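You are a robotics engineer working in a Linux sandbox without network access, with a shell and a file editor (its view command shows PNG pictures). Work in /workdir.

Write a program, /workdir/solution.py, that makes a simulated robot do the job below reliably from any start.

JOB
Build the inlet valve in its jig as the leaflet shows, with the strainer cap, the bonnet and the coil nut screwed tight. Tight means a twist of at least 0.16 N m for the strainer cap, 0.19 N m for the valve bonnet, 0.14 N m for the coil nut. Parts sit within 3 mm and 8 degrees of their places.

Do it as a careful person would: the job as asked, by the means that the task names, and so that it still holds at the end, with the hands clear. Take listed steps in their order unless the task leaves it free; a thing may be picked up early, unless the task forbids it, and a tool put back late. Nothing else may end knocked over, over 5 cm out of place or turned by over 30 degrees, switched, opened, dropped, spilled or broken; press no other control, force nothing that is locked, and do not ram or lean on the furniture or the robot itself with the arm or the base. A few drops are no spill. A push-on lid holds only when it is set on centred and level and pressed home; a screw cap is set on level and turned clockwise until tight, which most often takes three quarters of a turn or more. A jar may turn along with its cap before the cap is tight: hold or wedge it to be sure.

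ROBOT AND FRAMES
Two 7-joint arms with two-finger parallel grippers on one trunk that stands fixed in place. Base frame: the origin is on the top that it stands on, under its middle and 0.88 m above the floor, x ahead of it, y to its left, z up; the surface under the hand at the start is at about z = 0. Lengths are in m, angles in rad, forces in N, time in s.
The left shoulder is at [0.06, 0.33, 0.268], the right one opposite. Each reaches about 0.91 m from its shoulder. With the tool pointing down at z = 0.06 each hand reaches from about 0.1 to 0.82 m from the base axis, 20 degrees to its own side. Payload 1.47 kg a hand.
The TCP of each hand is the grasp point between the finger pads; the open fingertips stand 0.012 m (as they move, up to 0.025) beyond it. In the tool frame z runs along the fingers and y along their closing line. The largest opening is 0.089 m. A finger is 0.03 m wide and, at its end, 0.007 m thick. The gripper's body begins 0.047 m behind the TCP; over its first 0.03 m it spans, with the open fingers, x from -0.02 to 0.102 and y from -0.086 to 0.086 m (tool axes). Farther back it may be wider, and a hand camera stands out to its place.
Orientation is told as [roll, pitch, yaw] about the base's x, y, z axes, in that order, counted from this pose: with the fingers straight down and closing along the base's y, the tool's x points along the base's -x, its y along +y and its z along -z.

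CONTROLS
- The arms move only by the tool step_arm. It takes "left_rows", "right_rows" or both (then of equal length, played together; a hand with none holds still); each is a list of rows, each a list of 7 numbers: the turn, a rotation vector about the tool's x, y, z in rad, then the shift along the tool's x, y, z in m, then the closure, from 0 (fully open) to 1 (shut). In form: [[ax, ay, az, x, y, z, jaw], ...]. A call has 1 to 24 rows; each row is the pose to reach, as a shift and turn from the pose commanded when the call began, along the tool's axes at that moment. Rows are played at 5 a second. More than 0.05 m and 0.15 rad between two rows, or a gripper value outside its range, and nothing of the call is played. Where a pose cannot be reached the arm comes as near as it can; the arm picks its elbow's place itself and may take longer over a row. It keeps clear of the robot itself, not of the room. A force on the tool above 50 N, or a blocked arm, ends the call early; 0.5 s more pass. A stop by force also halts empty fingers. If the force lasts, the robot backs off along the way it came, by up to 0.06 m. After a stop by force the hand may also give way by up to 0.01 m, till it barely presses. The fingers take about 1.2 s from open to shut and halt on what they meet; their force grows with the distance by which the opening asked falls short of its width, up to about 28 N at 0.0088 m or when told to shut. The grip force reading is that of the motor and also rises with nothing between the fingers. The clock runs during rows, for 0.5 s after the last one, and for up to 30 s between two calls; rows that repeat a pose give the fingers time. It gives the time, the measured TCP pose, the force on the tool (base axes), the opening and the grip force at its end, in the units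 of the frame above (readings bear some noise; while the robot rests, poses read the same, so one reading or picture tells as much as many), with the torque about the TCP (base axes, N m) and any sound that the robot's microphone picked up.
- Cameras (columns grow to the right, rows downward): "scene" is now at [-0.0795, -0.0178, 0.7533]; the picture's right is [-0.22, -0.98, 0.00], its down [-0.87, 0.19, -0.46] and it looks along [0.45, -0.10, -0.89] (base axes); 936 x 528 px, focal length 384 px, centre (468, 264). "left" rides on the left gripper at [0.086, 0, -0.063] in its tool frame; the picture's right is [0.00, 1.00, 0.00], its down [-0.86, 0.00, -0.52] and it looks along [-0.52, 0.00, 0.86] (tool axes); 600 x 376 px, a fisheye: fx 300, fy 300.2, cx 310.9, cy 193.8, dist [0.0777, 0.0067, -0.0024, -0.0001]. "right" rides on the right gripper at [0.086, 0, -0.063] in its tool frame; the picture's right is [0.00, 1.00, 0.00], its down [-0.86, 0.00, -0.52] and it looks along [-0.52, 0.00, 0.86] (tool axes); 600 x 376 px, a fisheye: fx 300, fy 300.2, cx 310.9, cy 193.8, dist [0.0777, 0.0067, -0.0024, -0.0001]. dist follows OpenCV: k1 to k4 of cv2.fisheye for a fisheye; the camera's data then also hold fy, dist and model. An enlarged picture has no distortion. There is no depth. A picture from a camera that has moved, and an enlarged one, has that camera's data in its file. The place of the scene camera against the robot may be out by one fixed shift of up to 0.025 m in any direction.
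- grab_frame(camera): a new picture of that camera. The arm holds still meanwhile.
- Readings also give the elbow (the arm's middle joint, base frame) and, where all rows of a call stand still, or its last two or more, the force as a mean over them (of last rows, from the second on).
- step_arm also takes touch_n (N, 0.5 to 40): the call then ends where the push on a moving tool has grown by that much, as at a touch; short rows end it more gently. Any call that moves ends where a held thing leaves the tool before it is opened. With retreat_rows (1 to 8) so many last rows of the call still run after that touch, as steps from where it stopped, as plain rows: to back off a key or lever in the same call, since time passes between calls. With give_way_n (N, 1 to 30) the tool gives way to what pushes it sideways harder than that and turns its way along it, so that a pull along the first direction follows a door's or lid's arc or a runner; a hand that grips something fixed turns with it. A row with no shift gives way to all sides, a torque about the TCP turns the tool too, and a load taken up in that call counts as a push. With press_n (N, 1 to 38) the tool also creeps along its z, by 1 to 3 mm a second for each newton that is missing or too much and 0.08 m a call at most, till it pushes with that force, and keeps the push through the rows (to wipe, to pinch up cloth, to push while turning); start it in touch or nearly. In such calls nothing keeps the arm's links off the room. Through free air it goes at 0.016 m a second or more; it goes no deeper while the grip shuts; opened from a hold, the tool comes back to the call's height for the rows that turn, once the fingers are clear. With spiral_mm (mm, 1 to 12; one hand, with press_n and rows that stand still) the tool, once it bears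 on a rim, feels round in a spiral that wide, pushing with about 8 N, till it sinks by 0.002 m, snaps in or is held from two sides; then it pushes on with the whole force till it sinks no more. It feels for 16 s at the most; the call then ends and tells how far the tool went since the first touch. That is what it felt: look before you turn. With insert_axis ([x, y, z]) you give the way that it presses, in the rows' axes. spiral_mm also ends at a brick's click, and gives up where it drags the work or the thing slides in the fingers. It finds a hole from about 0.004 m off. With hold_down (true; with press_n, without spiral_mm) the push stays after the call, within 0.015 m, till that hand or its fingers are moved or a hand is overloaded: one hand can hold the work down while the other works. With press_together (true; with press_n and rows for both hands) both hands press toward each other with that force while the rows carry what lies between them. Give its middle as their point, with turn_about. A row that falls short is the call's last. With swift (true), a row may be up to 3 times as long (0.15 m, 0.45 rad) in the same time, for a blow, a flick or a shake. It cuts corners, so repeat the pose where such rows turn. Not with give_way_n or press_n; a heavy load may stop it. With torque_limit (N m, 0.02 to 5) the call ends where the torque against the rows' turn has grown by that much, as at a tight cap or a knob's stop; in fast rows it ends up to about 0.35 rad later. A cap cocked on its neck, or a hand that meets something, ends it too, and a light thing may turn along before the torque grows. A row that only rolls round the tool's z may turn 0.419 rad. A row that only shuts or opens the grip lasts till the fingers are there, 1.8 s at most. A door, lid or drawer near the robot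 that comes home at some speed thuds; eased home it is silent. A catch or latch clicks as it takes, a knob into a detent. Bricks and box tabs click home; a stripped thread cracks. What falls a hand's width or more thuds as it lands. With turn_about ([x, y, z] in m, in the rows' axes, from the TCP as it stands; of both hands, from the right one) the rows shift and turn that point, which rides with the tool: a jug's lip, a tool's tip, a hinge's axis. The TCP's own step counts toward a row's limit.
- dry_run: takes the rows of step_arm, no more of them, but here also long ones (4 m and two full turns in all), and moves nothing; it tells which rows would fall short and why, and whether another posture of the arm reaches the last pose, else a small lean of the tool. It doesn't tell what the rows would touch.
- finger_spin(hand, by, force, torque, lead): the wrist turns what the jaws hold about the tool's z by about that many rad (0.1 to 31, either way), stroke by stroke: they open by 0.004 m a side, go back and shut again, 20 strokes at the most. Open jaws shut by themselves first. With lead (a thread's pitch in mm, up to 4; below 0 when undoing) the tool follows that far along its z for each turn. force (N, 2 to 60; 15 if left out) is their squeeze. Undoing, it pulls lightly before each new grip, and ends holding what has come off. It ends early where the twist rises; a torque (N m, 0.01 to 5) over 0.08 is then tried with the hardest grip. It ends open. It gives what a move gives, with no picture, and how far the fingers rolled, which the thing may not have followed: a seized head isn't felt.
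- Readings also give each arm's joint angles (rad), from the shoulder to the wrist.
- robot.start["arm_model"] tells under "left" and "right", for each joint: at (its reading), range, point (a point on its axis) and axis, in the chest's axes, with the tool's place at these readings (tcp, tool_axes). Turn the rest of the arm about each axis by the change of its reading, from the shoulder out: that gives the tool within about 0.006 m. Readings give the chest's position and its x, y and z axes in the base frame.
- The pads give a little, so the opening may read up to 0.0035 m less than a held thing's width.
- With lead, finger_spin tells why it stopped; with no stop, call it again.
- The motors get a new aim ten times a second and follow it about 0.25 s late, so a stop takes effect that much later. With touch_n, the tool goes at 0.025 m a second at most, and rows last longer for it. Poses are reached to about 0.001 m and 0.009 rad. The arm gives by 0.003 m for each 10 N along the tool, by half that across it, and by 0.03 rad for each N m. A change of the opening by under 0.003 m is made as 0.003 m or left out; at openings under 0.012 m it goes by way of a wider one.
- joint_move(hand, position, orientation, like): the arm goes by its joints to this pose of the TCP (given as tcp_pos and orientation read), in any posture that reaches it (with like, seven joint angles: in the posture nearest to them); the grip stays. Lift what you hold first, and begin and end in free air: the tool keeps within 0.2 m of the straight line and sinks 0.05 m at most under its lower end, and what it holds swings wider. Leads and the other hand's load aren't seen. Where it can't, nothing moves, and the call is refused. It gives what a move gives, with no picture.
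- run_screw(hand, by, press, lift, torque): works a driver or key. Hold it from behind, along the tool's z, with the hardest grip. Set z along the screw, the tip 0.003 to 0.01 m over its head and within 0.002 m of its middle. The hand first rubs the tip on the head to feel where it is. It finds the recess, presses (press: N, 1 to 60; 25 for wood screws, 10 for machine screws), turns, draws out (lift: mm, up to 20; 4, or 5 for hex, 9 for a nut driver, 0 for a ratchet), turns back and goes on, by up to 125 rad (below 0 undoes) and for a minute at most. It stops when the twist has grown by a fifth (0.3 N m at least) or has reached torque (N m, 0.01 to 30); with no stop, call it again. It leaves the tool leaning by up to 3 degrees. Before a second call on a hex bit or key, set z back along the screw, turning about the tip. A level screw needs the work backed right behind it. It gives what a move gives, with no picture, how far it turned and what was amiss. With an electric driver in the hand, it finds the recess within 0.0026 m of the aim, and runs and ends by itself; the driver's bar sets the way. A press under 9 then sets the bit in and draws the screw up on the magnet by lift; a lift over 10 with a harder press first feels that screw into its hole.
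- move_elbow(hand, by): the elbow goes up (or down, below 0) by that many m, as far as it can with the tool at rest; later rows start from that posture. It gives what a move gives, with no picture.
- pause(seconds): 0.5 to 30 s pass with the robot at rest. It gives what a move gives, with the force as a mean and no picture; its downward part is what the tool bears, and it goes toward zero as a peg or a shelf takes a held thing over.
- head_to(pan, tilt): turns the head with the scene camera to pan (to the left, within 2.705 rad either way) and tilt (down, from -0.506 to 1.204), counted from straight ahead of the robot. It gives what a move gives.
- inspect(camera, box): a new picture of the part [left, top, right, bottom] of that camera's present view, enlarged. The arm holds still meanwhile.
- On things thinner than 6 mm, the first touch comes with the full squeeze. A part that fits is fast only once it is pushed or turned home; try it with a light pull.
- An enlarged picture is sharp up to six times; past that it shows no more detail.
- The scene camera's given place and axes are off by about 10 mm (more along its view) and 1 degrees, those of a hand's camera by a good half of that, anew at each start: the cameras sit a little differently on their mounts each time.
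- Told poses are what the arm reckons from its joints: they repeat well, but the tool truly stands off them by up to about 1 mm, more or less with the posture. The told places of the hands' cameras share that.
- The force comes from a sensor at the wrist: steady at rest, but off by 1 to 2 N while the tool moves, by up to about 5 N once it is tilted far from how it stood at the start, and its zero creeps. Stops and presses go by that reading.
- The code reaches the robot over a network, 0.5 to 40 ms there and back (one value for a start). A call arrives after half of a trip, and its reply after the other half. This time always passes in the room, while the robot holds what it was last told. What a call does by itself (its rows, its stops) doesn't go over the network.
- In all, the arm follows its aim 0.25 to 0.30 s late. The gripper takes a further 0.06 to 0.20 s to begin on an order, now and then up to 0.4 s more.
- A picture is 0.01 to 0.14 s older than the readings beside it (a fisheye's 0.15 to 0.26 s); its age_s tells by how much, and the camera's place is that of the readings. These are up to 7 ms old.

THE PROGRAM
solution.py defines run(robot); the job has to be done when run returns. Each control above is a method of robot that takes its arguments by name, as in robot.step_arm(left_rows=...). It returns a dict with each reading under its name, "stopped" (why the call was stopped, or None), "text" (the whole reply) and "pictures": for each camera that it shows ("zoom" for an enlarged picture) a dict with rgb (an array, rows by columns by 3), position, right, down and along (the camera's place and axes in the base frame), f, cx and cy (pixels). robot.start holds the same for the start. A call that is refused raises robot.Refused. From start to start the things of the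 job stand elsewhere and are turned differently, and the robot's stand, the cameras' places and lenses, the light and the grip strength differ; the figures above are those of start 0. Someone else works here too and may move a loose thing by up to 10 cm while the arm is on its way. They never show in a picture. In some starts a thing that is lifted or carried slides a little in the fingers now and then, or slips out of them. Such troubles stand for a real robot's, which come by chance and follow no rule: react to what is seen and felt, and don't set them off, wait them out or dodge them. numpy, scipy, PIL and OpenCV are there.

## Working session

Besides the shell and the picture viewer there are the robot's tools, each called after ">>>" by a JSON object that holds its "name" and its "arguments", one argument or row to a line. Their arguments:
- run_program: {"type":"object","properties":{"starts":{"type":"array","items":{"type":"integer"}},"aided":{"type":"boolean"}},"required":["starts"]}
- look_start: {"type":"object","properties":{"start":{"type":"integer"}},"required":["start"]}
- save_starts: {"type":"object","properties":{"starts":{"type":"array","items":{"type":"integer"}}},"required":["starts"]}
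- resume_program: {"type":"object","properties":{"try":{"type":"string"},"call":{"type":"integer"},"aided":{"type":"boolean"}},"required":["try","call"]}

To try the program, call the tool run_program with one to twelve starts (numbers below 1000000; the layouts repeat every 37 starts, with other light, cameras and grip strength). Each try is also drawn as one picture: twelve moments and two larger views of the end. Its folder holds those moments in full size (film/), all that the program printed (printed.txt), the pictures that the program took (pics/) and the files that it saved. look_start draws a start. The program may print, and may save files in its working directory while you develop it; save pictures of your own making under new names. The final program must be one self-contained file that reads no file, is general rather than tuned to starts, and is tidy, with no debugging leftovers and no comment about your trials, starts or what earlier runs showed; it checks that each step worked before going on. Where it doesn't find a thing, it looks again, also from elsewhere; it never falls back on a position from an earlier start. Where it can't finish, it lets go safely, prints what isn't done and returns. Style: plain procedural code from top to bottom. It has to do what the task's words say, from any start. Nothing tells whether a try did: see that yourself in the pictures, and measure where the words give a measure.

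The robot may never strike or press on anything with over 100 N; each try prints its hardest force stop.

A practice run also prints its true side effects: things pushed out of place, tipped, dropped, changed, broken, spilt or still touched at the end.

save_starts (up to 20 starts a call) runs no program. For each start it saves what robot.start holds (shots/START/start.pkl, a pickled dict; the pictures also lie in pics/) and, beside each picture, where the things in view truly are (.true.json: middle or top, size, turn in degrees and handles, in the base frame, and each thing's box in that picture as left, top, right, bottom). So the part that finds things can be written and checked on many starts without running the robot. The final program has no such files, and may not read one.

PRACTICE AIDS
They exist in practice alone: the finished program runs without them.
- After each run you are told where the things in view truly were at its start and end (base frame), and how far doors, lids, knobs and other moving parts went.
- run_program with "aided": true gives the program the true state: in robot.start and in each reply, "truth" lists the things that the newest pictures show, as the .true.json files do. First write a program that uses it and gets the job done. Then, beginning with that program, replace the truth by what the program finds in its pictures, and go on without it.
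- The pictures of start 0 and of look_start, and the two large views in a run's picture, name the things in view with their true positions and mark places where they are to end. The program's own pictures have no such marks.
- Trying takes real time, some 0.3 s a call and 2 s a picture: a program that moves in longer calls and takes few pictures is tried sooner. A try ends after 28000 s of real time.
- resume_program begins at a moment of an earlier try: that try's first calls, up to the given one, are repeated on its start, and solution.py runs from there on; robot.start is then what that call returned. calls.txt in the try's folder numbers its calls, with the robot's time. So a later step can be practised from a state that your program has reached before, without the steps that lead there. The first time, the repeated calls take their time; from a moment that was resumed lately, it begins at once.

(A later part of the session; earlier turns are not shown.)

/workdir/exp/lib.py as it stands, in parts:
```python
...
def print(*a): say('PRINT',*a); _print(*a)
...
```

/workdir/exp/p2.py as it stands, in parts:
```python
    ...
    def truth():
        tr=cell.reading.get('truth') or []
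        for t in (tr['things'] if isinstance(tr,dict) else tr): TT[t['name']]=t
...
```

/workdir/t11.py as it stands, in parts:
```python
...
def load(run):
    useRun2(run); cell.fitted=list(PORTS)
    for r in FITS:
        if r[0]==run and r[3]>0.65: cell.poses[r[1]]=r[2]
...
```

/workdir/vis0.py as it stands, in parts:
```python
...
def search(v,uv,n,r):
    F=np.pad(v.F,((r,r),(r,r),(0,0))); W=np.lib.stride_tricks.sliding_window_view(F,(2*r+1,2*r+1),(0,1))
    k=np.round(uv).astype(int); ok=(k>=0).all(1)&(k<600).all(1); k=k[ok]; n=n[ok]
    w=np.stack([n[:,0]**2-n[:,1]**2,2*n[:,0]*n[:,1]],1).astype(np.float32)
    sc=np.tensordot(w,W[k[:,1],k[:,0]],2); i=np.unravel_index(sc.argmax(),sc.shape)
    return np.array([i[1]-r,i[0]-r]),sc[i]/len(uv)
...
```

>>> {"name": "run_program", "arguments": {
  "starts": [1116,1117,1133,1141,1145,1130,1126,1124],
  "aided": true
}}

```text
start 1116: the program ran to its end; ended at 1253 s after 542 calls; force stops 0; side effects: none; picture: runs/031_start1116/film.png
truly, at the start (base frame, m): mesh strainer middle [0.395, -0.007, 0.03], turned 51.0 degrees; valve diaphragm middle [0.433, -0.303, 0.022], turned -58.0 degrees; valve plunger middle [0.213, -0.023, 0.033], turned -100.0 degrees; plunger spring middle [0.451, -0.258, 0.008], turned -104.0 degrees; solenoid coil middle [0.165, -0.192, 0.03], turned -55.0 degrees; strainer cap middle [0.24, 0.116, 0.024], turned 92.0 degrees; valve bonnet middle [0.2, -0.305, 0.029], turned -64.0 degrees; coil nut middle [0.385, -0.166, 0.019], turned 110.0 degrees; power switch middle [0.314, -0.445, 0.246], turned to 0.0 degrees (shut 0.0, open 70.0); humidity dial middle [0.315, -0.485, 0.348], turned to 0.0 degrees (shut 0.0, open 270.0); blower switch middle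 [0.314, -0.525, 0.246], turned to 0.0 degrees (shut 0.0, open 70.0); valve leaflet middle [0.632, -0.153, 0.133], turned -100.0 degrees; water valve lever middle [0.206, -0.475, 0.065], turned to 0.0 degrees (shut 0.0, open 90.0); inlet valve body middle [0.265, -0.119, 0.03], turned -90.0 degrees; valve kit board middle [0.3, -0.12, 0.015], turned -90.0 degrees
truly, at the end (base frame, m): mesh strainer middle [0.264, -0.079, 0.04], turned 57.0 degrees; valve diaphragm middle [0.265, -0.147, 0.046], turned 27.0 degrees; valve plunger middle [0.265, -0.147, 0.061], turned -129.0 degrees; plunger spring middle [0.265, -0.147, 0.082], turned 70.0 degrees; solenoid coil middle [0.269, -0.147, 0.08], turned -90.0 degrees; strainer cap middle [0.265, -0.08, 0.052], turned 70.0 degrees; valve bonnet middle [0.265, -0.148, 0.076], turned -83.0 degrees; coil nut middle [0.265, -0.148, 0.106], turned 132.0 degrees; water panel carton middle [0.323, 0.338, 0.082], turned -90.0 degrees; humidity dial middle [0.315, -0.485, 0.348], turned to 0.0 degrees (shut 0.0, open 270.0); new pad frame middle [0.392, 0.421, 0.029], turned -92.0 degrees; power switch middle [0.314, -0.445, 0.246], turned to 0.0 degrees (shut 0.0, open 70.0); blower switch middle [0.314, -0.525, 0.246], turned to 0.0 degrees (shut 0.0, open 70.0)
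truly, parts that move: power switch turns from 0 (shut) to 70 (open) degrees: 0 at the start, 0 to 0 on the way, 0 at the end; humidity dial turns from 0 (shut) to 270 (open) degrees: 0 at the start, 0 to 0 on the way, 0 at the end; blower switch turns from 0 (shut) to 70 (open) degrees: 0 at the start, 0 to 0 on the way, 0 at the end; water valve lever turns from 0 (shut) to 90 (open) degrees: 0 at the start, 0 to 0 on the way, 0 at the end
real 1279 cpu 107 MB 500

start 1117: the program ran to its end; ended at 369 s after 246 calls; force stops 0; side effects: none; picture: runs/031_start1117/film.png
truly, at the start (base frame, m): mesh strainer middle [0.41, 0.148, 0.008], turned -32.0 degrees; valve diaphragm middle [0.174, 0.102, 0.022], turned -134.0 degrees; valve plunger middle [0.298, -0.244, 0.033], turned 64.0 degrees; plunger spring middle [0.326, -0.121, 0.02], turned -43.0 degrees; solenoid coil middle [0.401, -0.208, 0.03], turned -170.0 degrees; strainer cap middle [0.202, -0.196, 0.024], turned 59.0 degrees; valve bonnet middle [0.406, -0.33, 0.029], turned -176.0 degrees; coil nut middle [0.18, -0.262, 0.019], turned -118.0 degrees; humidity dial middle [0.315, -0.485, 0.348], turned to 0.0 degrees (shut 0.0, open 270.0); blower switch middle [0.314, -0.525, 0.246], turned to 0.0 degrees (shut 0.0, open 70.0); valve leaflet middle [0.603, -0.039, 0.133], turned -95.0 degrees; humidifier door middle [0.268, -0.789, 0.297], turned to 0.1 degrees (shut 0.0, open 112.0); power switch middle [0.314, -0.445, 0.246], turned to 0.0 degrees (shut 0.0, open 70.0); old pad frame middle [0.338, -0.79, 0.269], turned -90.0 degrees; water valve lever middle [0.206, -0.475, 0.065], turned to 0.0 degrees (shut 0.0, open 90.0); valve kit board middle [0.3, -0.12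, 0.015], turned -90.0 degrees
truly, at the end (base frame, m): mesh strainer middle [0.41, 0.148, 0.008], turned -32.0 degrees; valve diaphragm middle [0.174, 0.102, 0.022], turned -134.0 degrees; valve plunger middle [0.298, -0.244, 0.033], turned 64.0 degrees; plunger spring middle [0.326, -0.121, 0.02], turned -43.0 degrees; solenoid coil middle [0.401, -0.208, 0.03], turned -170.0 degrees; strainer cap middle [0.202, -0.196, 0.024], turned 59.0 degrees; valve bonnet middle [0.406, -0.33, 0.029], turned -176.0 degrees; coil nut middle [0.18, -0.262, 0.019], turned -118.0 degrees; water panel carton middle [0.323, 0.338, 0.082], turned -90.0 degrees; humidity dial middle [0.315, -0.485, 0.348], turned to 0.0 degrees (shut 0.0, open 270.0); new pad frame middle [0.392, 0.421, 0.029], turned -92.0 degrees; power switch middle [0.314, -0.445, 0.246], turned to 0.0 degrees (shut 0.0, open 70.0); blower switch middle [0.314, -0.525, 0.246], turned to 0.0 degrees (shut 0.0, open 70.0)
truly, parts that move: humidity dial turns from 0 (shut) to 270 (open) degrees: 0 at the start, 0 to 0 on the way, 0 at the end; blower switch turns from 0 (shut) to 70 (open) degrees: 0 at the start, 0 to 0 on the way, 0 at the end; humidifier door turns from 0 (shut) to 112 (open) degrees: 0.1 at the start, 0.1 to 0.1 on the way, 0.1 at the end; power switch turns from 0 (shut) to 70 (open) degrees: 0 at the start, 0 to 0 on the way, 0 at the end; water valve lever turns from 0 (shut) to 90 (open) degrees: 0 at the start, 0 to 0 on the way, 0 at the end
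Stopped: the mesh strainer isn't in sight. Not fitted: mesh strainer, strainer cap, valve diaphragm, valve plunger, plunger spring, valve bonnet, solenoid coil, coil nut.
real 333 cpu 57 MB 348

start 1133: the program ran to its end; ended at 408 s after 280 calls; force stops 0; side effects: none; picture: runs/031_start1133/film.png
truly, at the start (base frame, m): mesh strainer middle [0.415, 0.142, 0.008], turned 0.0 degrees; valve diaphragm middle [0.324, -0.115, 0.022], turned -180.0 degrees; valve plunger middle [0.447, 0.067, 0.021], turned 28.0 degrees; plunger spring middle [0.219, -0.37, 0.006], turned -167.0 degrees; solenoid coil middle [0.295, 0.032, 0.03], turned 38.0 degrees; strainer cap middle [0.133, -0.098, 0.016], turned -83.0 degrees; valve bonnet middle [0.402, 0.025, 0.029], turned -56.0 degrees; coil nut middle [0.165, -0.038, 0.019], turned 108.0 degrees; water panel carton middle [0.323, 0.338, 0.082], turned -90.0 degrees; inlet valve body middle [0.265, -0.119, 0.03], turned -90.0 degrees; new pad frame middle [0.392, 0.421, 0.029], turned -92.0 degrees; valve kit board middle [0.3, -0.12, 0.015], turned -90.0 degrees; valve leaflet middle [0.622, -0.054, 0.133], turned -82.0 degrees; power switch middle [0.314, -0.445, 0.246], turned to 0.0 degrees (shut 0.0, open 70.0); humidity dial middle [0.315, -0.485, 0.348], turned to 0.0 degrees (shut 0.0, open 270.0); blower switch middle [0.314, -0.525, 0.246], turned to 0.0 degrees (shut 0.0, open 70.0)
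truly, at the end (base frame, m): mesh strainer middle [0.415, 0.142, 0.008], turned 0.0 degrees; valve diaphragm middle [0.324, -0.115, 0.022], turned -180.0 degrees; valve plunger middle [0.447, 0.067, 0.021], turned 28.0 degrees; solenoid coil middle [0.295, 0.032, 0.03], turned 38.0 degrees; strainer cap middle [0.133, -0.098, 0.016], turned -83.0 degrees; valve bonnet middle [0.402, 0.025, 0.029], turned -56.0 degrees; coil nut middle [0.165, -0.038, 0.019], turned 108.0 degrees; water panel carton middle [0.323, 0.338, 0.082], turned -90.0 degrees; humidity dial middle [0.315, -0.485, 0.348], turned to 0.0 degrees (shut 0.0, open 270.0); new pad frame middle [0.392, 0.421, 0.029], turned -92.0 degrees; power switch middle [0.314, -0.445, 0.246], turned to 0.0 degrees (shut 0.0, open 70.0); blower switch middle [0.314, -0.525, 0.246], turned to 0.0 degrees (shut 0.0, open 70.0)
truly, parts that move: power switch turns from 0 (shut) to 70 (open) degrees: 0 at the start, 0 to 0 on the way, 0 at the end; humidity dial turns from 0 (shut) to 270 (open) degrees: 0 at the start, 0 to 0 on the way, 0 at the end; blower switch turns from 0 (shut) to 70 (open) degrees: 0 at the start, 0 to 0 on the way, 0 at the end; water valve lever turns from 0 (shut) to 90 (open) degrees: 0 at the start, 0 to 0 on the way, 0 at the end
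Stopped: the mesh strainer isn't in sight. Not fitted: mesh strainer, strainer cap, valve diaphragm, valve plunger, plunger spring, valve bonnet, solenoid coil, coil nut.
real 375 cpu 71 MB 340

start 1141: the program ran to its end; ended at 1391 s after 613 calls; force stops 0; side effects: none; picture: runs/031_start1141/film.png
truly, at the start (base frame, m): mesh strainer middle [0.431, -0.11, 0.03], turned -136.0 degrees; valve diaphragm middle [0.379, -0.245, 0.022], turned 26.0 degrees; valve plunger middle [0.399, -0.169, 0.033], turned -100.0 degrees; plunger spring middle [0.25, -0.373, 0.006], turned -180.0 degrees; solenoid coil middle [0.398, -0.326, 0.03], turned -151.0 degrees; strainer cap middle [0.372, 0.036, 0.024], turned -109.0 degrees; valve bonnet middle [0.196, -0.048, 0.029], turned 39.0 degrees; coil nut middle [0.333, -0.177, 0.019], turned 32.0 degrees; humidity dial middle [0.315, -0.485, 0.348], turned to 0.0 degrees (shut 0.0, open 270.0); power switch middle [0.314, -0.445, 0.246], turned to 0.0 degrees (shut 0.0, open 70.0); blower switch middle [0.314, -0.525, 0.246], turned to 0.0 degrees (shut 0.0, open 70.0); valve leaflet middle [0.608, -0.131, 0.133], turned -99.0 degrees; valve kit board middle [0.3, -0.12, 0.015], turned -90.0 degrees; inlet valve body middle [0.265, -0.119, 0.03], turned -90.0 degrees; water valve lever middle [0.206, -0.475, 0.065], turned to 0.0 degrees (shut 0.0, open 90.0); water panel carton middle [0.323, 0.338, 0.082], turned -90.0 degrees
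truly, at the end (base frame, m): mesh strainer middle [0.265, -0.08, 0.04], turned -113.0 degrees; valve diaphragm middle [0.264, -0.148, 0.046], turned 51.0 degrees; valve plunger middle [0.265, -0.148, 0.061], turned -78.0 degrees; plunger spring middle [0.265, -0.147, 0.082], turned 134.0 degrees; solenoid coil middle [0.268, -0.148, 0.08], turned -91.0 degrees; strainer cap middle [0.265, -0.08, 0.052], turned -109.0 degrees; valve bonnet middle [0.265, -0.148, 0.076], turned 147.0 degrees; coil nut middle [0.265, -0.148, 0.106], turned -102.0 degrees; water panel carton middle [0.323, 0.338, 0.082], turned -90.0 degrees; humidity dial middle [0.315, -0.485, 0.348], turned to 0.0 degrees (shut 0.0, open 270.0); new pad frame middle [0.392, 0.421, 0.029], turned -92.0 degrees; power switch middle [0.314, -0.445, 0.246], turned to 0.0 degrees (shut 0.0, open 70.0); blower switch middle [0.314, -0.525, 0.246], turned to 0.0 degrees (shut 0.0, open 70.0)
truly, parts that move: humidity dial turns from 0 (shut) to 270 (open) degrees: 0 at the start, 0 to 0 on the way, 0 at the end; power switch turns from 0 (shut) to 70 (open) degrees: 0 at the start, 0 to 0 on the way, 0 at the end; blower switch turns from 0 (shut) to 70 (open) degrees: 0 at the start, 0 to 0 on the way, 0 at the end; water valve lever turns from 0 (shut) to 90 (open) degrees: 0 at the start, 0 to 0 on the way, 0 at the end
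plunger spring: the fingers didn't shut on the plunger spring
real 1375 cpu 154 MB 515

start 1145: the program ran to its end; ended at 698 s after 398 calls; force stops 0; side effects: none; picture: runs/031_start1145/film.png
truly, at the start (base frame, m): mesh strainer middle [0.337, -0.069, 0.03], turned -10.0 degrees; valve diaphragm middle [0.423, -0.33, 0.022], turned -9.0 degrees; valve plunger middle [0.195, -0.303, 0.033], turned 9.0 degrees; plunger spring middle [0.312, -0.387, 0.006], turned -179.0 degrees; solenoid coil middle [0.298, -0.294, 0.03], turned 149.0 degrees; strainer cap middle [0.42, -0.048, 0.024], turned -176.0 degrees; valve bonnet middle [0.434, -0.167, 0.023], turned 166.0 degrees; coil nut middle [0.215, -0.342, 0.019], turned -153.0 degrees; humidifier door middle [0.268, -0.789, 0.297], turned to 0.1 degrees (shut 0.0, open 112.0); old pad frame middle [0.338, -0.79, 0.269], turned -90.0 degrees; blower switch middle [0.314, -0.525, 0.246], turned to 0.0 degrees (shut 0.0, open 70.0); old distribution tray middle [0.338, -0.79, 0.444], turned -90.0 degrees; humidity dial middle [0.315, -0.485, 0.348], turned to 0.0 degrees (shut 0.0, open 270.0); power switch middle [0.314, -0.445, 0.246], turned to 0.0 degrees (shut 0.0, open 70.0); valve leaflet middle [0.61, -0.092, 0.133], turned -88.0 degrees; inlet valve body middle [0.265, -0.119, 0.03], turned -90.0 degrees
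truly, at the end (base frame, m): mesh strainer middle [0.266, -0.08, 0.04], turned -10.0 degrees; valve diaphragm middle [0.266, -0.148, 0.046], turned -122.0 degrees; valve plunger middle [0.266, -0.148, 0.061], turned 32.0 degrees; plunger spring middle [0.312, -0.387, 0.006], turned -179.0 degrees; solenoid coil middle [0.298, -0.295, 0.03], turned 149.0 degrees; strainer cap middle [0.265, -0.081, 0.052], turned -154.0 degrees; valve bonnet middle [0.435, -0.164, 0.023], turned 125.0 degrees; coil nut middle [0.215, -0.342, 0.019], turned -153.0 degrees; water panel carton middle [0.323, 0.338, 0.082], turned -90.0 degrees; humidity dial middle [0.315, -0.485, 0.348], turned to 0.0 degrees (shut 0.0, open 270.0); new pad frame middle [0.392, 0.421, 0.029], turned -92.0 degrees; power switch middle [0.314, -0.445, 0.246], turned to 0.0 degrees (shut 0.0, open 70.0); blower switch middle [0.314, -0.525, 0.246], turned to 0.0 degrees (shut 0.0, open 70.0)
truly, parts that move: humidifier door turns from 0 (shut) to 112 (open) degrees: 0.1 at the start, 0.1 to 0.1 on the way, 0.1 at the end; blower switch turns from 0 (shut) to 70 (open) degrees: 0 at the start, 0 to 0 on the way, 0 at the end; humidity dial turns from 0 (shut) to 270 (open) degrees: 0 at the start, 0 to 0 on the way, 0 at the end; power switch turns from 0 (shut) to 70 (open) degrees: 0 at the start, 0 to 0 on the way, 0 at the end; water valve lever turns from 0 (shut) to 90 (open) degrees: 0 at the start, 0 to 0 on the way, 0 at the end
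plunger spring: there is no room to take the plunger spring
plunger spring: there is no room to take the plunger spring
plunger spring: there is no room to take the plunger spring
plunger spring: there is no room to take the plunger spring
plunger spring: there is no room to take the plunger spring
plunger spring: there is no room to take the plunger spring
Stopped: the plunger spring doesn't go in. Not fitted: plunger spring, valve bonnet, solenoid coil, coil nut.
real 663 cpu 73 MB 384

start 1130: the program ran to its end; ended at 1617 s after 738 calls; force stops 0; side effects: none; picture: runs/031_start1130/film.png
truly, at the start (base frame, m): mesh strainer middle [0.135, -0.107, 0.008], turned -90.0 degrees; valve diaphragm middle [0.226, 0.078, 0.018], turned -113.0 degrees; valve plunger middle [0.166, -0.149, 0.033], turned 22.0 degrees; plunger spring middle [0.288, 0.08, 0.008], turned -174.0 degrees; solenoid coil middle [0.378, -0.097, 0.03], turned -85.0 degrees; strainer cap middle [0.342, 0.088, 0.016], turned 4.0 degrees; valve bonnet middle [0.197, -0.036, 0.029], turned 4.0 degrees; coil nut middle [0.187, -0.26, 0.019], turned 90.0 degrees; power switch middle [0.314, -0.495, 0.246], turned to 0.0 degrees (shut 0.0, open 70.0); humidity dial middle [0.315, -0.535, 0.348], turned to 0.0 degrees (shut 0.0, open 270.0); blower switch middle [0.314, -0.575, 0.246], turned to 0.0 degrees (shut 0.0, open 70.0); valve leaflet middle [0.618, -0.052, 0.133], turned -84.0 degrees; water valve lever middle [0.206, -0.525, 0.065], turned to 0.0 degrees (shut 0.0, open 90.0); valve kit board middle [0.3, -0.17, 0.015], turned -90.0 degrees; inlet valve body middle [0.265, -0.169, 0.03], turned -90.0 degrees; water panel carton middle [0.323, 0.288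, 0.082], turned -90.0 degrees
truly, at the end (base frame, m): valve diaphragm middle [0.265, -0.197, 0.046], turned 29.0 degrees; plunger spring middle [0.266, -0.198, 0.082], turned -58.0 degrees; solenoid coil middle [0.269, -0.198, 0.08], turned -91.0 degrees; strainer cap middle [0.265, -0.13, 0.052], turned 60.0 degrees; valve bonnet middle [0.265, -0.198, 0.076], turned 53.0 degrees; coil nut middle [0.265, -0.198, 0.106], turned 157.0 degrees; water panel carton middle [0.323, 0.288, 0.082], turned -90.0 degrees; humidity dial middle [0.315, -0.535, 0.348], turned to 0.0 degrees (shut 0.0, open 270.0); new pad frame middle [0.392, 0.371, 0.029], turned -92.0 degrees; power switch middle [0.314, -0.495, 0.246], turned to 0.0 degrees (shut 0.0, open 70.0)
truly, parts that move: power switch turns from 0 (shut) to 70 (open) degrees: 0 at the start, 0 to 0 on the way, 0 at the end; humidity dial turns from 0 (shut) to 270 (open) degrees: 0 at the start, 0 to 0 on the way, 0 at the end; blower switch turns from 0 (shut) to 70 (open) degrees: 0 at the start, 0 to 0 on the way, 0 at the end; water valve lever turns from 0 (shut) to 90 (open) degrees: 0 at the start, 0 to 0 on the way, 0 at the end
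real 1588 cpu 168 MB 510

start 1126: the program ran to its end; ended at 1350 s after 621 calls; force stops 0; side effects: none; picture: runs/031_start1126/film.png
truly, at the start (base frame, m): mesh strainer middle [0.356, -0.004, 0.03], turned -20.0 degrees; valve diaphragm middle [0.186, -0.058, 0.022], turned -67.0 degrees; valve plunger middle [0.277, -0.044, 0.033], turned 116.0 degrees; plunger spring middle [0.282, -0.419, 0.008], turned -121.0 degrees; solenoid coil middle [0.221, -0.453, 0.019], turned 170.0 degrees; strainer cap middle [0.323, -0.18, 0.024], turned 87.0 degrees; valve bonnet middle [0.478, -0.158, 0.017], turned -91.0 degrees; coil nut middle [0.352, -0.118, 0.019], turned 58.0 degrees; humidifier door middle [0.268, -0.839, 0.297], turned to 0.1 degrees (shut 0.0, open 112.0); power switch middle [0.314, -0.495, 0.246], turned to 0.0 degrees (shut 0.0, open 70.0); water valve lever middle [0.206, -0.525, 0.065], turned to 0.0 degrees (shut 0.0, open 90.0); inlet valve body middle [0.265, -0.169, 0.03], turned -90.0 degrees; valve leaflet middle [0.611, -0.192, 0.133], turned -82.0 degrees; valve kit board middle [0.3, -0.17, 0.015], turned -90.0 degrees
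truly, at the end (base frame, m): mesh strainer middle [0.265, -0.129, 0.04], turned -20.0 degrees; valve diaphragm middle [0.264, -0.197, 0.046], turned -89.0 degrees; valve plunger middle [0.265, -0.197, 0.061], turned 96.0 degrees; plunger spring middle [0.264, -0.197, 0.082], turned -162.0 degrees; solenoid coil middle [0.269, -0.198, 0.08], turned -96.0 degrees; strainer cap middle [0.265, -0.13, 0.052], turned 109.0 degrees; valve bonnet middle [0.265, -0.198, 0.076], turned -37.0 degrees; coil nut middle [0.265, -0.198, 0.106], turned 56.0 degrees; water panel carton middle [0.323, 0.288, 0.082], turned -90.0 degrees; humidity dial middle [0.315, -0.535, 0.348], turned to 0.0 degrees (shut 0.0, open 270.0); new pad frame middle [0.392, 0.371, 0.029], turned -92.0 degrees; power switch middle [0.314, -0.495, 0.246], turned to 0.0 degrees (shut 0.0, open 70.0)
truly, parts that move: humidifier door turns from 0 (shut) to 112 (open) degrees: 0.1 at the start, 0.1 to 0.1 on the way, 0.1 at the end; power switch turns from 0 (shut) to 70 (open) degrees: 0 at the start, 0 to 0 on the way, 0 at the end; water valve lever turns from 0 (shut) to 90 (open) degrees: 0 at the start, 0 to 0 on the way, 0 at the end; humidity dial turns from 0 (shut) to 270 (open) degrees: 0 at the start, 0 to 0 on the way, 0 at the end
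valve diaphragm: the fingers didn't shut on the valve diaphragm
real 1298 cpu 122 MB 498

start 1124: the program ran to its end; ended at 1093 s after 468 calls; force stops 0; side effects: none; picture: runs/031_start1124/film.png
truly, at the start (base frame, m): mesh strainer middle [0.316, -0.153, 0.03], turned -123.0 degrees; valve diaphragm middle [0.148, 0.098, 0.016], turned -124.0 degrees; valve plunger middle [0.201, -0.12, 0.033], turned 52.0 degrees; plunger spring middle [0.289, 0.017, 0.02], turned -58.0 degrees; solenoid coil middle [0.173, -0.233, 0.03], turned -156.0 degrees; strainer cap middle [0.344, -0.055, 0.024], turned 165.0 degrees; valve bonnet middle [0.305, 0.083, 0.029], turned 169.0 degrees; coil nut middle [0.179, -0.029, 0.019], turned 93.0 degrees; power switch middle [0.314, -0.445, 0.246], turned to 0.0 degrees (shut 0.0, open 70.0); humidity dial middle [0.315, -0.485, 0.348], turned to 0.0 degrees (shut 0.0, open 270.0); valve leaflet middle [0.577, -0.136, 0.133], turned -94.0 degrees; blower switch middle [0.314, -0.525, 0.246], turned to 0.0 degrees (shut 0.0, open 70.0); valve kit board middle [0.3, -0.12, 0.015], turned -90.0 degrees; inlet valve body middle [0.265, -0.119, 0.03], turned -90.0 degrees; water valve lever middle [0.206, -0.475, 0.065], turned to 0.0 degrees (shut 0.0, open 90.0); water panel carton middle [0.323, 0.338, 0.082], turned -90.0 degrees
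truly, at the end (base frame, m): mesh strainer middle [0.266, -0.08, 0.04], turned -101.0 degrees; valve plunger middle [0.264, -0.149, 0.061], turned 50.0 degrees; plunger spring middle [0.265, -0.149, 0.082], turned -59.0 degrees; solenoid coil middle [0.268, -0.148, 0.08], turned -92.0 degrees; strainer cap middle [0.265, -0.08, 0.052], turned 164.0 degrees; valve bonnet middle [0.265, -0.148, 0.076], turned 123.0 degrees; coil nut middle [0.265, -0.148, 0.106], turned 92.0 degrees; water panel carton middle [0.323, 0.338, 0.082], turned -90.0 degrees; humidity dial middle [0.315, -0.485, 0.348], turned to 0.0 degrees (shut 0.0, open 270.0); new pad frame middle [0.392, 0.421, 0.029], turned -92.0 degrees; power switch middle [0.314, -0.445, 0.246], turned to 0.0 degrees (shut 0.0, open 70.0); blower switch middle [0.314, -0.525, 0.246], turned to 0.0 degrees (shut 0.0, open 70.0)
truly, parts that move: power switch turns from 0 (shut) to 70 (open) degrees: 0 at the start, 0 to 0 on the way, 0 at the end; humidity dial turns from 0 (shut) to 270 (open) degrees: 0 at the start, 0 to 0 on the way, 0 at the end; blower switch turns from 0 (shut) to 70 (open) degrees: 0 at the start, 0 to 0 on the way, 0 at the end; water valve lever turns from 0 (shut) to 90 (open) degrees: 0 at the start, 0 to 0 on the way, 0 at the end
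real 1150 cpu 79 MB 508
```

```bash
cd /workdir && python3 rep.py 031 seat; python3 rep.py 031 low; python3 rep.py 031 spin;  python3 rep.py 031_start1141 trouble 8 10; python3 rep.py 031_start1126 trouble 6 4; grep -h -E "measure|survey" runs/031_start1117/log.txt | cut -c1-150 | tail -22; grep -h "measure plunger spring" runs/031_start1145/log.txt | head -4; grep -h REFUSED runs/031*/log.txt
```

```text
1116 [ 0.5 -0.2 0.2] 0.6 0.98| [ 0.2 -0.2 0. ] 0.4 0.93| [ 0.6 0. -0.2] 0.2 0.97| [ 0.4 -0.2 0.1] 0.7 0.89| [ 0.4 -0.2 -0.1] 0.9 0.83| [-0.5 0.3 -0.7] 0.3 0.92| [0.2 0.2 0.1] 0.3 1.02| [ 0.2 -0.3 0. ] 0.1 1.09|
1117
1124 [ 0.3 -0.6 0.1] 0.3 0.98| [-0.5 -0.3 0.1] 0.2 0.90| [-0.3 -0.3 -0. ] 0.4 0.97| [ 0.2 -0.3 0.1] 0.4 0.89| [ 0.5 -0.3 -0.1] 0.6 0.87| [-0.2 0.3 -0.4] 0.2 0.91| [ 0.2 -0.5 0.1] 0.3 1.03| [0.3 0.3 0.2] 0.2 1.04|
1126 [-0.4 0.4 -0.3] 1.7 0.94| [-0. -0.1 -0. ] 0.4 1.01| [ 0.6 0. -0.1] 0.1 0.96| [ 0.7 1. -0.2] 0.4 0.92| [ 0.7 0.9 -0.1] 0.8 0.82| [-0.2 1.1 -0.4] 0.2 0.91| [0.4 0.2 0.2] 0.2 1.04| [ 0.6 -0.1 -0.1] 0.1 1.15|
1130 [-0.7 -0.4 -0.1] 1.9 0.92| [0.4 0.5 0. ] 0.3 0.99| [ 0.3 0. -0.1] 0.7 0.96| [-0.1 -0.2 -0.1] 0.4 0.86| [ 0.1 -0.6 -0.2] 1.6 0.84| [-0.1 -0.1 -0.4] 0.2 0.90| [-0.2 -0.6 -0.2] 0.1 0.99| [ 0.1 -0.3 -0.5] 0.2 1.07|
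1133
1141 [-0.2 -0.3 0.2] 1.2 0.91| [ 0.4 -0.6 0.3] 0.3 0.94| [0.2 0.4 0.1] 0.8 0.93| [ 0.4 -0.7 0.2] 0.3 0.90| [ 0.4 0.5 -0.2] 0.4 0.91| [-0.3 0.8 -0.3] 0.3 0.91| [-0.5 0.2 0.3] 0.3 1.02| [-0.4 -0.1 0.1] 0.3 1.06|
1145 [ 0.5 -0.4 -0.2] 1.3 0.96| [ 0.7 -0.5 -0. ] 0.2 0.95| [ 0.7 -0. 0.1] 0.3 0.94| [-0.1 0.2 0.1] 0.5 0.87|
1116 -0.1 7.3 -3.7 0.4 -0.6 0.3 0.2 0.0 -0.9 5.8 0.5 -0.3 7.0
1117
1124 -0.0 6.5 0.9 0.1 -0.2 0.0 -0.1 5.8 -0.3 8.2
1126 0.0 6.2 0.2 -0.1 -0.3 -0.1 0.5 27.5 27.2 27.5 27.5 6.3 -0.2 1.5 -0.1 7.4
1130 0.2 -0.8 -0.1 -0.1 0.2 6.3 -0.3 0.4 -0.4 -0.0 0.1 5.8 0.4 5.7 -0.0 0.5 7.4
1133
1141 0.1 6.3 -0.1 0.0 0.7 -0.0 0.2 -0.0 0.2 0.1 5.8 0.0 -0.0 10.7
1145 -0.0 6.2 0.6 1.3 -0.3 -0.5
1116 .14.992 T9.931 .14.992 T10.001 .14.992 .14.992 T7.54
1117
1124 .14.992 T10.35 .14.992 T10.105 .14.992 .14.992 T7.557
1126 .14.992 T9.564 .14.992 T9.599 .14.992 .14.992 T7.4
1130 .14.992 T10.35 .14.992 T10.228 .14.992 .14.992 T7.662
1133
1141 .14.992 T10.35 .14.992 T10.385 .14.992 .14.992 T10.507
1145 .14.992 T10.228
-- 1141
[ 545.5] set_down (404.7,-240.4,17.9) tilt 90.0 az 68
[ 550.5] in hand dx 2.4 dz -0.3 swing 21.0 score 0.77 0.81 
[ 558.5] step_arm {'touch_n': 3} -> stopped in row 9 (left hand): TOUCH xyz [ 403.7 -243.8 42.7] F [0.1, 0.2, 0.7] T [-0.06, -0.01, 0.02] w 11.5
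[ 558.5] lowered, above goal by 0.7
[ 558.5] release pitch 10 (405.2,-240.4,18.6) tilt 89.9 az 67
[ 573.3] measure plunger spring (405.3,-240.6,17.9) tilt 90.0 az 67 truth [ 405. -241. 18.] tilt 90
[ 573.3] pick left plunger spring pitch 65 w 12.0 cost 2.16 [-0.2 1.1 1.1 1.9 0.5 0.5 -1.9]
[ 585.1] sight plunger spring True moved [-0.3761 0.6536 -0. ] truth [ 405. -241. 18.] tilt 90
[ 592.6] PRINT plunger spring: the fingers didn't shut on the plunger spring
[ 605.5] measure plunger spring ('NOT at', array([ 0.4049, -0.2399, 0.0179])) 
[ 605.5] survey 0
[ 637.1] measure plunger spring (343.4,-242.0,17.9) tilt 90.0 az 66 truth [ 344. -242. 18.] tilt 90
[ 637.1] pick left plunger spring pitch 0 w 12.0 cost 0.30 [ 1.1 0.7 0. 1.4 -0. 1.1 2.3]
[ 655.9] sight plunger spring True moved [ 0.4678 0.4647 -0. ] truth [ 344. -242. 18.] tilt 90
[ 665.5] picked w 11.5 grip 28.0 held [-0.4327 0. 23.2993] F [0.3, 0.7, 0.0]
[ 665.5] set_down (404.7,-240.4,17.9) tilt 90.0 az 68
[ 671.4] in hand dx 1.0 dz -0.8 swing 0.4 score 0.86 0.85 
[ 679.7] step_arm {'touch_n': 3} -> stopped in row 10 (left hand): TOUCH xyz [ 404.8 -240.8 41.2] F [0.3, 0.6, 0.5] T [-0.11, 0.05, 0.01] w 11.5
[ 679.7] lowered, above goal by -0.0
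-- 1126
[ 382.6] finger_spin {'by': 15, 'force': 25, 'torque': 0.32, 'lead': 1.5} -> None {'fingers rolled': 14.992, 'strokes': 6} xyz [ 264.8 -131.2 75.2] F [-0.2, 0.1, -0.5] T [-0.01, -0.02, 0.0] w 47.9
[ 434.9] finger_spin {'by': 15, 'force': 25, 'torque': 0.32, 'lead': 1.5} -> the twist at the wrist rose to the torque asked for {'fingers rolled': 9.564, 'strokes': 5} xyz [ 265.2 -130.5 72.5] F [-0.1, 0.3, -0
[ 446.6] seated? d [-0. -0.1 -0. ] tilt 0.4 yaw 0.0 score 1.01 truth [ 265. -131. 52.] tilt 0 109.0
[ 446.6] ===== valve diaphragm
[ 446.6] pick right valve diaphragm pitch 0 w 18.4 cost 0.02 [ 1.1 -0.4 0. 2.8 -0. 0.8 1.1]
[ 451.5] sight valve diaphragm True moved [-0.0565 -0.2333 0. ] truth [186. -58. 22.] tilt 0
[ 458.7] PRINT valve diaphragm: the fingers didn't shut on the valve diaphragm
[ 465.6] measure valve diaphragm ('NOT at', array([ 0.186 , -0.0585, 0.022 ])) 
[ 465.6] survey 0
[ 497.2] measure valve diaphragm (227.6,-16.4,22.0) tilt 0.0 az -90 truth [228. -16. 22.] tilt 0
[ 497.2] pick right valve diaphragm pitch 0 w 18.4 cost 0.01 [ 1.1 -0.2 0. 2.6 -0. 0.8 1.1]
[ 202.3] measure mesh strainer ('NOT at', array([0.4108, 0.1478, 0.0076])) 
[ 202.3] measure mesh strainer ('NOT at', array([0.4108, 0.1478, 0.0076])) 
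[ 209.7] measure mesh strainer ('NOT at', array([ 0.2986, -0.2439,  0.03  ])) 
[ 215.1] measure mesh strainer ('NOT at', array([0.5142, 0.    , 0.018 ])) 
[ 219.0] measure mesh strainer ('NOT at', array([ 0.3202, -0.1183,  0.0196])) 
[ 223.8] measure mesh strainer ('NOT at', array([ 0.5049, -0.16  ,  0.018 ])) 
[ 223.8] survey 1
[ 246.2] measure mesh strainer ('NOT at', array([0.41  , 0.1482, 0.0076])) 
[ 262.0] measure mesh strainer ('NOT at', array([0.1719, 0.104 , 0.03  ])) 
[ 268.6] measure mesh strainer ('NOT at', array([0.4445, 0.0076, 0.0196])) 
[ 272.0] measure mesh strainer ('NOT at', array([ 0.3455, -0.4102,  0.0076])) 
[ 279.6] measure mesh strainer ('NOT at', array([0.5097, 0.0062, 0.018 ])) 
[ 279.6] survey 2
[ 316.3] measure mesh strainer ('NOT at', array([0.4102, 0.1476, 0.0076])) 
[ 316.3] measure mesh strainer ('NOT at', array([0.4102, 0.1476, 0.0076])) 
[ 316.3] survey 3
[ 352.1] measure mesh strainer ('NOT at', array([0.4107, 0.148 , 0.0076])) 
[ 352.1] measure mesh strainer ('NOT at', array([0.4107, 0.148 , 0.0076])) 
[ 352.1] measure mesh strainer ('NOT at', array([ 0.2838, -0.4401,  0.0076])) 
[ 361.9] measure mesh strainer ('NOT at', array([ 0.4958, -0.2396,  0.018 ])) 
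[ 367.3] measure mesh strainer ('NOT at', array([ 0.1353, -0.3351,  0.018 ])) 
[ 367.3] measure mesh strainer ('NOT at', array([ 0.4116, -0.4181,  0.0076])) 
[ 236.6] measure plunger spring (311.9,-387.1,5.9) tilt 90.0 az 91 truth [ 312. -387.    6.] tilt 90
[ 633.4] measure plunger spring (311.8,-386.8,5.9) tilt 90.0 az 89 truth [ 312. -387.    6.] tilt 90
[ 644.8] measure plunger spring (311.7,-388.2,5.9) tilt 90.0 az -91 truth [ 312. -387.    6.] tilt 90
[ 656.3] measure plunger spring (311.6,-387.0,5.9) tilt 90.0 az 89 truth [ 312. -387.    6.] tilt 90
```

```bash
cd /workdir && python3 - <<'E'
import glob,pickle,re
for d in sorted(glob.glob('runs/02[38]_start*')+glob.glob('runs/031_start*')):
    try: L=open(d+'/log.txt').read().split('\n')
    except: continue
    k=[i for i,l in enumerate(L) if '===== solenoid' in l]
    if not k: continue
    s=[l for l in L[k[0]:] if 'seated?' in l]
    T=pickle.load(open(d+'/truth.pkl','rb'))
    S=pickle.load(open(d+'/shots.pkl','rb')) if 0 else None
    print(d[5:],re.search(r'yaw (\S+)',s[0]).group(1),'truth',s[0].split()[-1],'end',T['solenoid coil']['yaw'],'body',T['inlet valve body']['yaw'],'bonnet',T['valve bonnet']['yaw'],[l.split()[-1] for l in L[:k[0]] if 'seated?' in l][-1])
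E
grep -A12 "===== valve diaphragm" runs/031_start1116/log.txt | cut -c1-200; grep -B7 -A3 "above goal by 5.7" runs/031_start1130/log.txt | cut -c1-200; grep -A9 "===== coil nut" runs/031_start1126/log.txt | cut -c1-260
```

```text
028_start1110 0.6 truth -90.0 end -90.0 body -90.0 bonnet -82.0 -81.0
028_start1111 -0.7 truth -90.0 end -91.0 body -90.0 bonnet 75.0 77.0
028_start1113 -0.3 truth -89.0 end -93.0 body -90.0 bonnet 55.0 59.0
028_start1114 -1.2 truth -91.0 end -92.0 body -90.0 bonnet 136.0 136.0
028_start1118 2.6 truth -88.0 end -88.0 body -90.0 bonnet 68.0 68.0
028_start1119 0.5 truth -90.0 end -90.0 body -90.0 bonnet 103.0 103.0
028_start1121 0.8 truth -90.0 end -90.0 body -90.0 bonnet -60.0 -59.0
031_start1116 -0.1 truth -90.0 end -90.0 body -90.0 bonnet -83.0 -83.0
031_start1124 -1.3 truth -91.0 end -92.0 body -90.0 bonnet 123.0 123.0
031_start1126 -3.8 truth -94.0 end -96.0 body -90.0 bonnet -37.0 -36.0
031_start1130 -1.3 truth -91.0 end -91.0 body -90.0 bonnet 53.0 53.0
031_start1141 -0.3 truth -90.0 end -91.0 body -90.0 bonnet 147.0 148.0
[ 439.1] ===== valve diaphragm
[ 439.1] pick right valve diaphragm pitch -15 w 18.4 cost 0.58 [ 0.1  0.   0.   2.3 -0.2  1.  -0.5]
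[ 446.6]   sight valve diaphragm True moved [-1.033  -0.1983  0.    ] truth [ 433. -303.   22.] tilt 0
[ 456.8]   picked w 11.8 grip 27.8 held [10.5133  0.     23.5882] F [0.3, -1.3, -0.1]
[ 456.8] set_down (370.5,-240.0,22.0) tilt 0.0 az 90
[ 461.4]   in hand dx 0.1 dz 8.8 swing 40.3 score 0.35 0.50 SLID
[ 467.2]   in hand dx 4.2 dz -2.8 swing 7.8 score 0.34 0.41 
[ 475.5]   lowered, above goal by -3.7
[ 475.5]   release pitch -34 (370.3,-240.2,23.1) tilt 21.1 az -89
[ 490.7] measure valve diaphragm (370.7,-238.0,22.0) tilt 0.0 az -90 truth [ 370. -238.   22.] tilt 0
[ 490.7] pick right valve diaphragm pitch 0 w 18.4 cost 0.00 [ 0.3 -0.3 -0.   2.7 -0.   0.8  1.9]
[ 495.4]   sight valve diaphragm True moved [0.1057 0.1192 0.    ] truth [ 370. -238.   22.] tilt 0
[ 504.8]   picked w 11.8 grip 27.6 held [-0.0438  0.     28.9001] F [0.5, -0.9, -0.5]
[1154.2] measure valve bonnet (300.5,-9.3,47.5) tilt 0.0 az -90 truth [301.  -9.  48.] tilt 0
[1154.2] pick left valve bonnet pitch 0 w 50.0 cost 0.01 [ 1.  -0.   0.   2.4  0.   0.8 -1. ]
[1159.0]   sight valve bonnet True moved [-0.123  -0.3096 -0.    ] truth [301.  -9.  48.] tilt 0
[1168.4]   picked w 49.2 grip 27.2 held [-0.345   0.     -3.5992] F [0.2, 0.3, -2.2]
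[1170.7]   sight large port True moved [-0.3795  0.0805 -0.    ] 
[1172.0]   in hand dx 0.4 dz -0.2 swing 0.3 score 0.85 0.86 
[1181.9]     step_arm {'touch_n': 4} -> stopped in row 9 (left hand): TOUCH  xyz [ 265.  -197.8   78.1] F [0.5, -0.3, -1.6] T [-0.07, 0.07, 0.01] w 49.2
[1181.9]   lowered, above goal by 5.7
[1238.2]     finger_spin {'by': 15, 'force': 25, 'torque': 0.38, 'lead': 1.5} -> None {'fingers rolled': 14.992, 'strokes': 6} xyz [ 264.8 -197.5   74.3] F [0.3, 0.5, 0.0] T [-0.07, 0.03, -0.01] w 74.
[1300.9]     finger_spin {'by': 15, 'force': 25, 'torque': 0.38, 'lead': 1.5} -> the twist at the wrist rose to the torque asked for {'fingers rolled': 10.228, 'strokes': 6} xyz [ 264.9 -197.5   72.6]
[1312.3]   seated? d [-0.1 -0.1 -0.4] tilt 0.2 yaw 0.0 score 0.90 truth [ 265. -198.   76.] tilt 0 53.0
[1143.5] ===== coil nut
[1143.5] pick right coil nut pitch 0 w 28.0 cost 0.03 [ 0.6 -0.2  0.   2.6 -0.   0.7  0.8]
[1150.6]   sight coil nut True moved [ 0.023  -0.4255  0.    ] truth [ 352. -118.   19.] tilt 0
[1159.9]   picked w 25.9 grip 26.9 held [-0.1467  0.     21.9003] F [-0.7, -0.2, 0.6]
[1162.5]   sight valve bonnet True moved [-0.5185 -0.4234  0.    ] truth [ 265. -198.   76.] tilt 0
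[1163.8]   in hand dx 0.6 dz -0.5 swing 1.1 score 0.94 0.96 
[1169.5]     step_arm {'touch_n': 4} -> stopped in row 19 (right hand): TOUCH  xyz [ 264.8 -198.   135.3] F [-0.5, -0.3, 1.2] T [0.04, -0.08, 0.01] w 25.9
[1169.5]   lowered, above goal by 7.4
[1222.5]     finger_spin {'by': 15, 'force': 25, 'torque': 0.28, 'lead': 1.5} -> None {'fingers rolled': 14.992, 'strokes': 6} xyz [ 263.9 -198.   130.9] F [-0.8, -0.4, 0.9] T [0.05, -0.12, 0.01] w 39.2
[1286.2]     finger_spin {'by': 15, 'force': 25, 'torque': 0.28, 'lead': 1.5} -> None {'fingers rolled': 14.992, 'strokes': 6} xyz [ 264.  -198.   129.1] F [-0.8, -0.3, 0.5] T [0.05, -0.12, 0.01] w 39.2
```

```bash
cd /workdir && cat t14.py; python3 t14.py "valve diaphragm" 031_start1116 031_start1130 031_start1124 | tail -12
```

```text
from dev import *
ims=[]
for run in sys.argv[2:]:
    S,T=useRun(run)
    for i,s in enumerate(S):
        if s.held and length((s.tool@s.held.pose)[:3,3]-s.target)<0.002:
            h=s.held; s.tool=np.diag([1,min((s.width+0.5*MM)/h.width,1),1,1])
            if sys.argv[1]!='slid' and sys.argv[1] not in h.name: continue
            a,b,sa,sb=fit_held(s,h)
            if sys.argv[1]=='slid' and sb<sa+0.08: continue
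            im=overlay(s,[(PARTS[h.name],a)]); im=overlay(s,[(PARTS[h.name],b)],(0,255,0),im)[100:500,100:500].copy()
            cv2.putText(im,f'{run[-4:]} {i} {sa:.2f} {sb:.2f}',(5,25),0,0.8,(0,255,255),2); ims.append(im)
mont(ims[:8],4,'pics/a.png',350)
```

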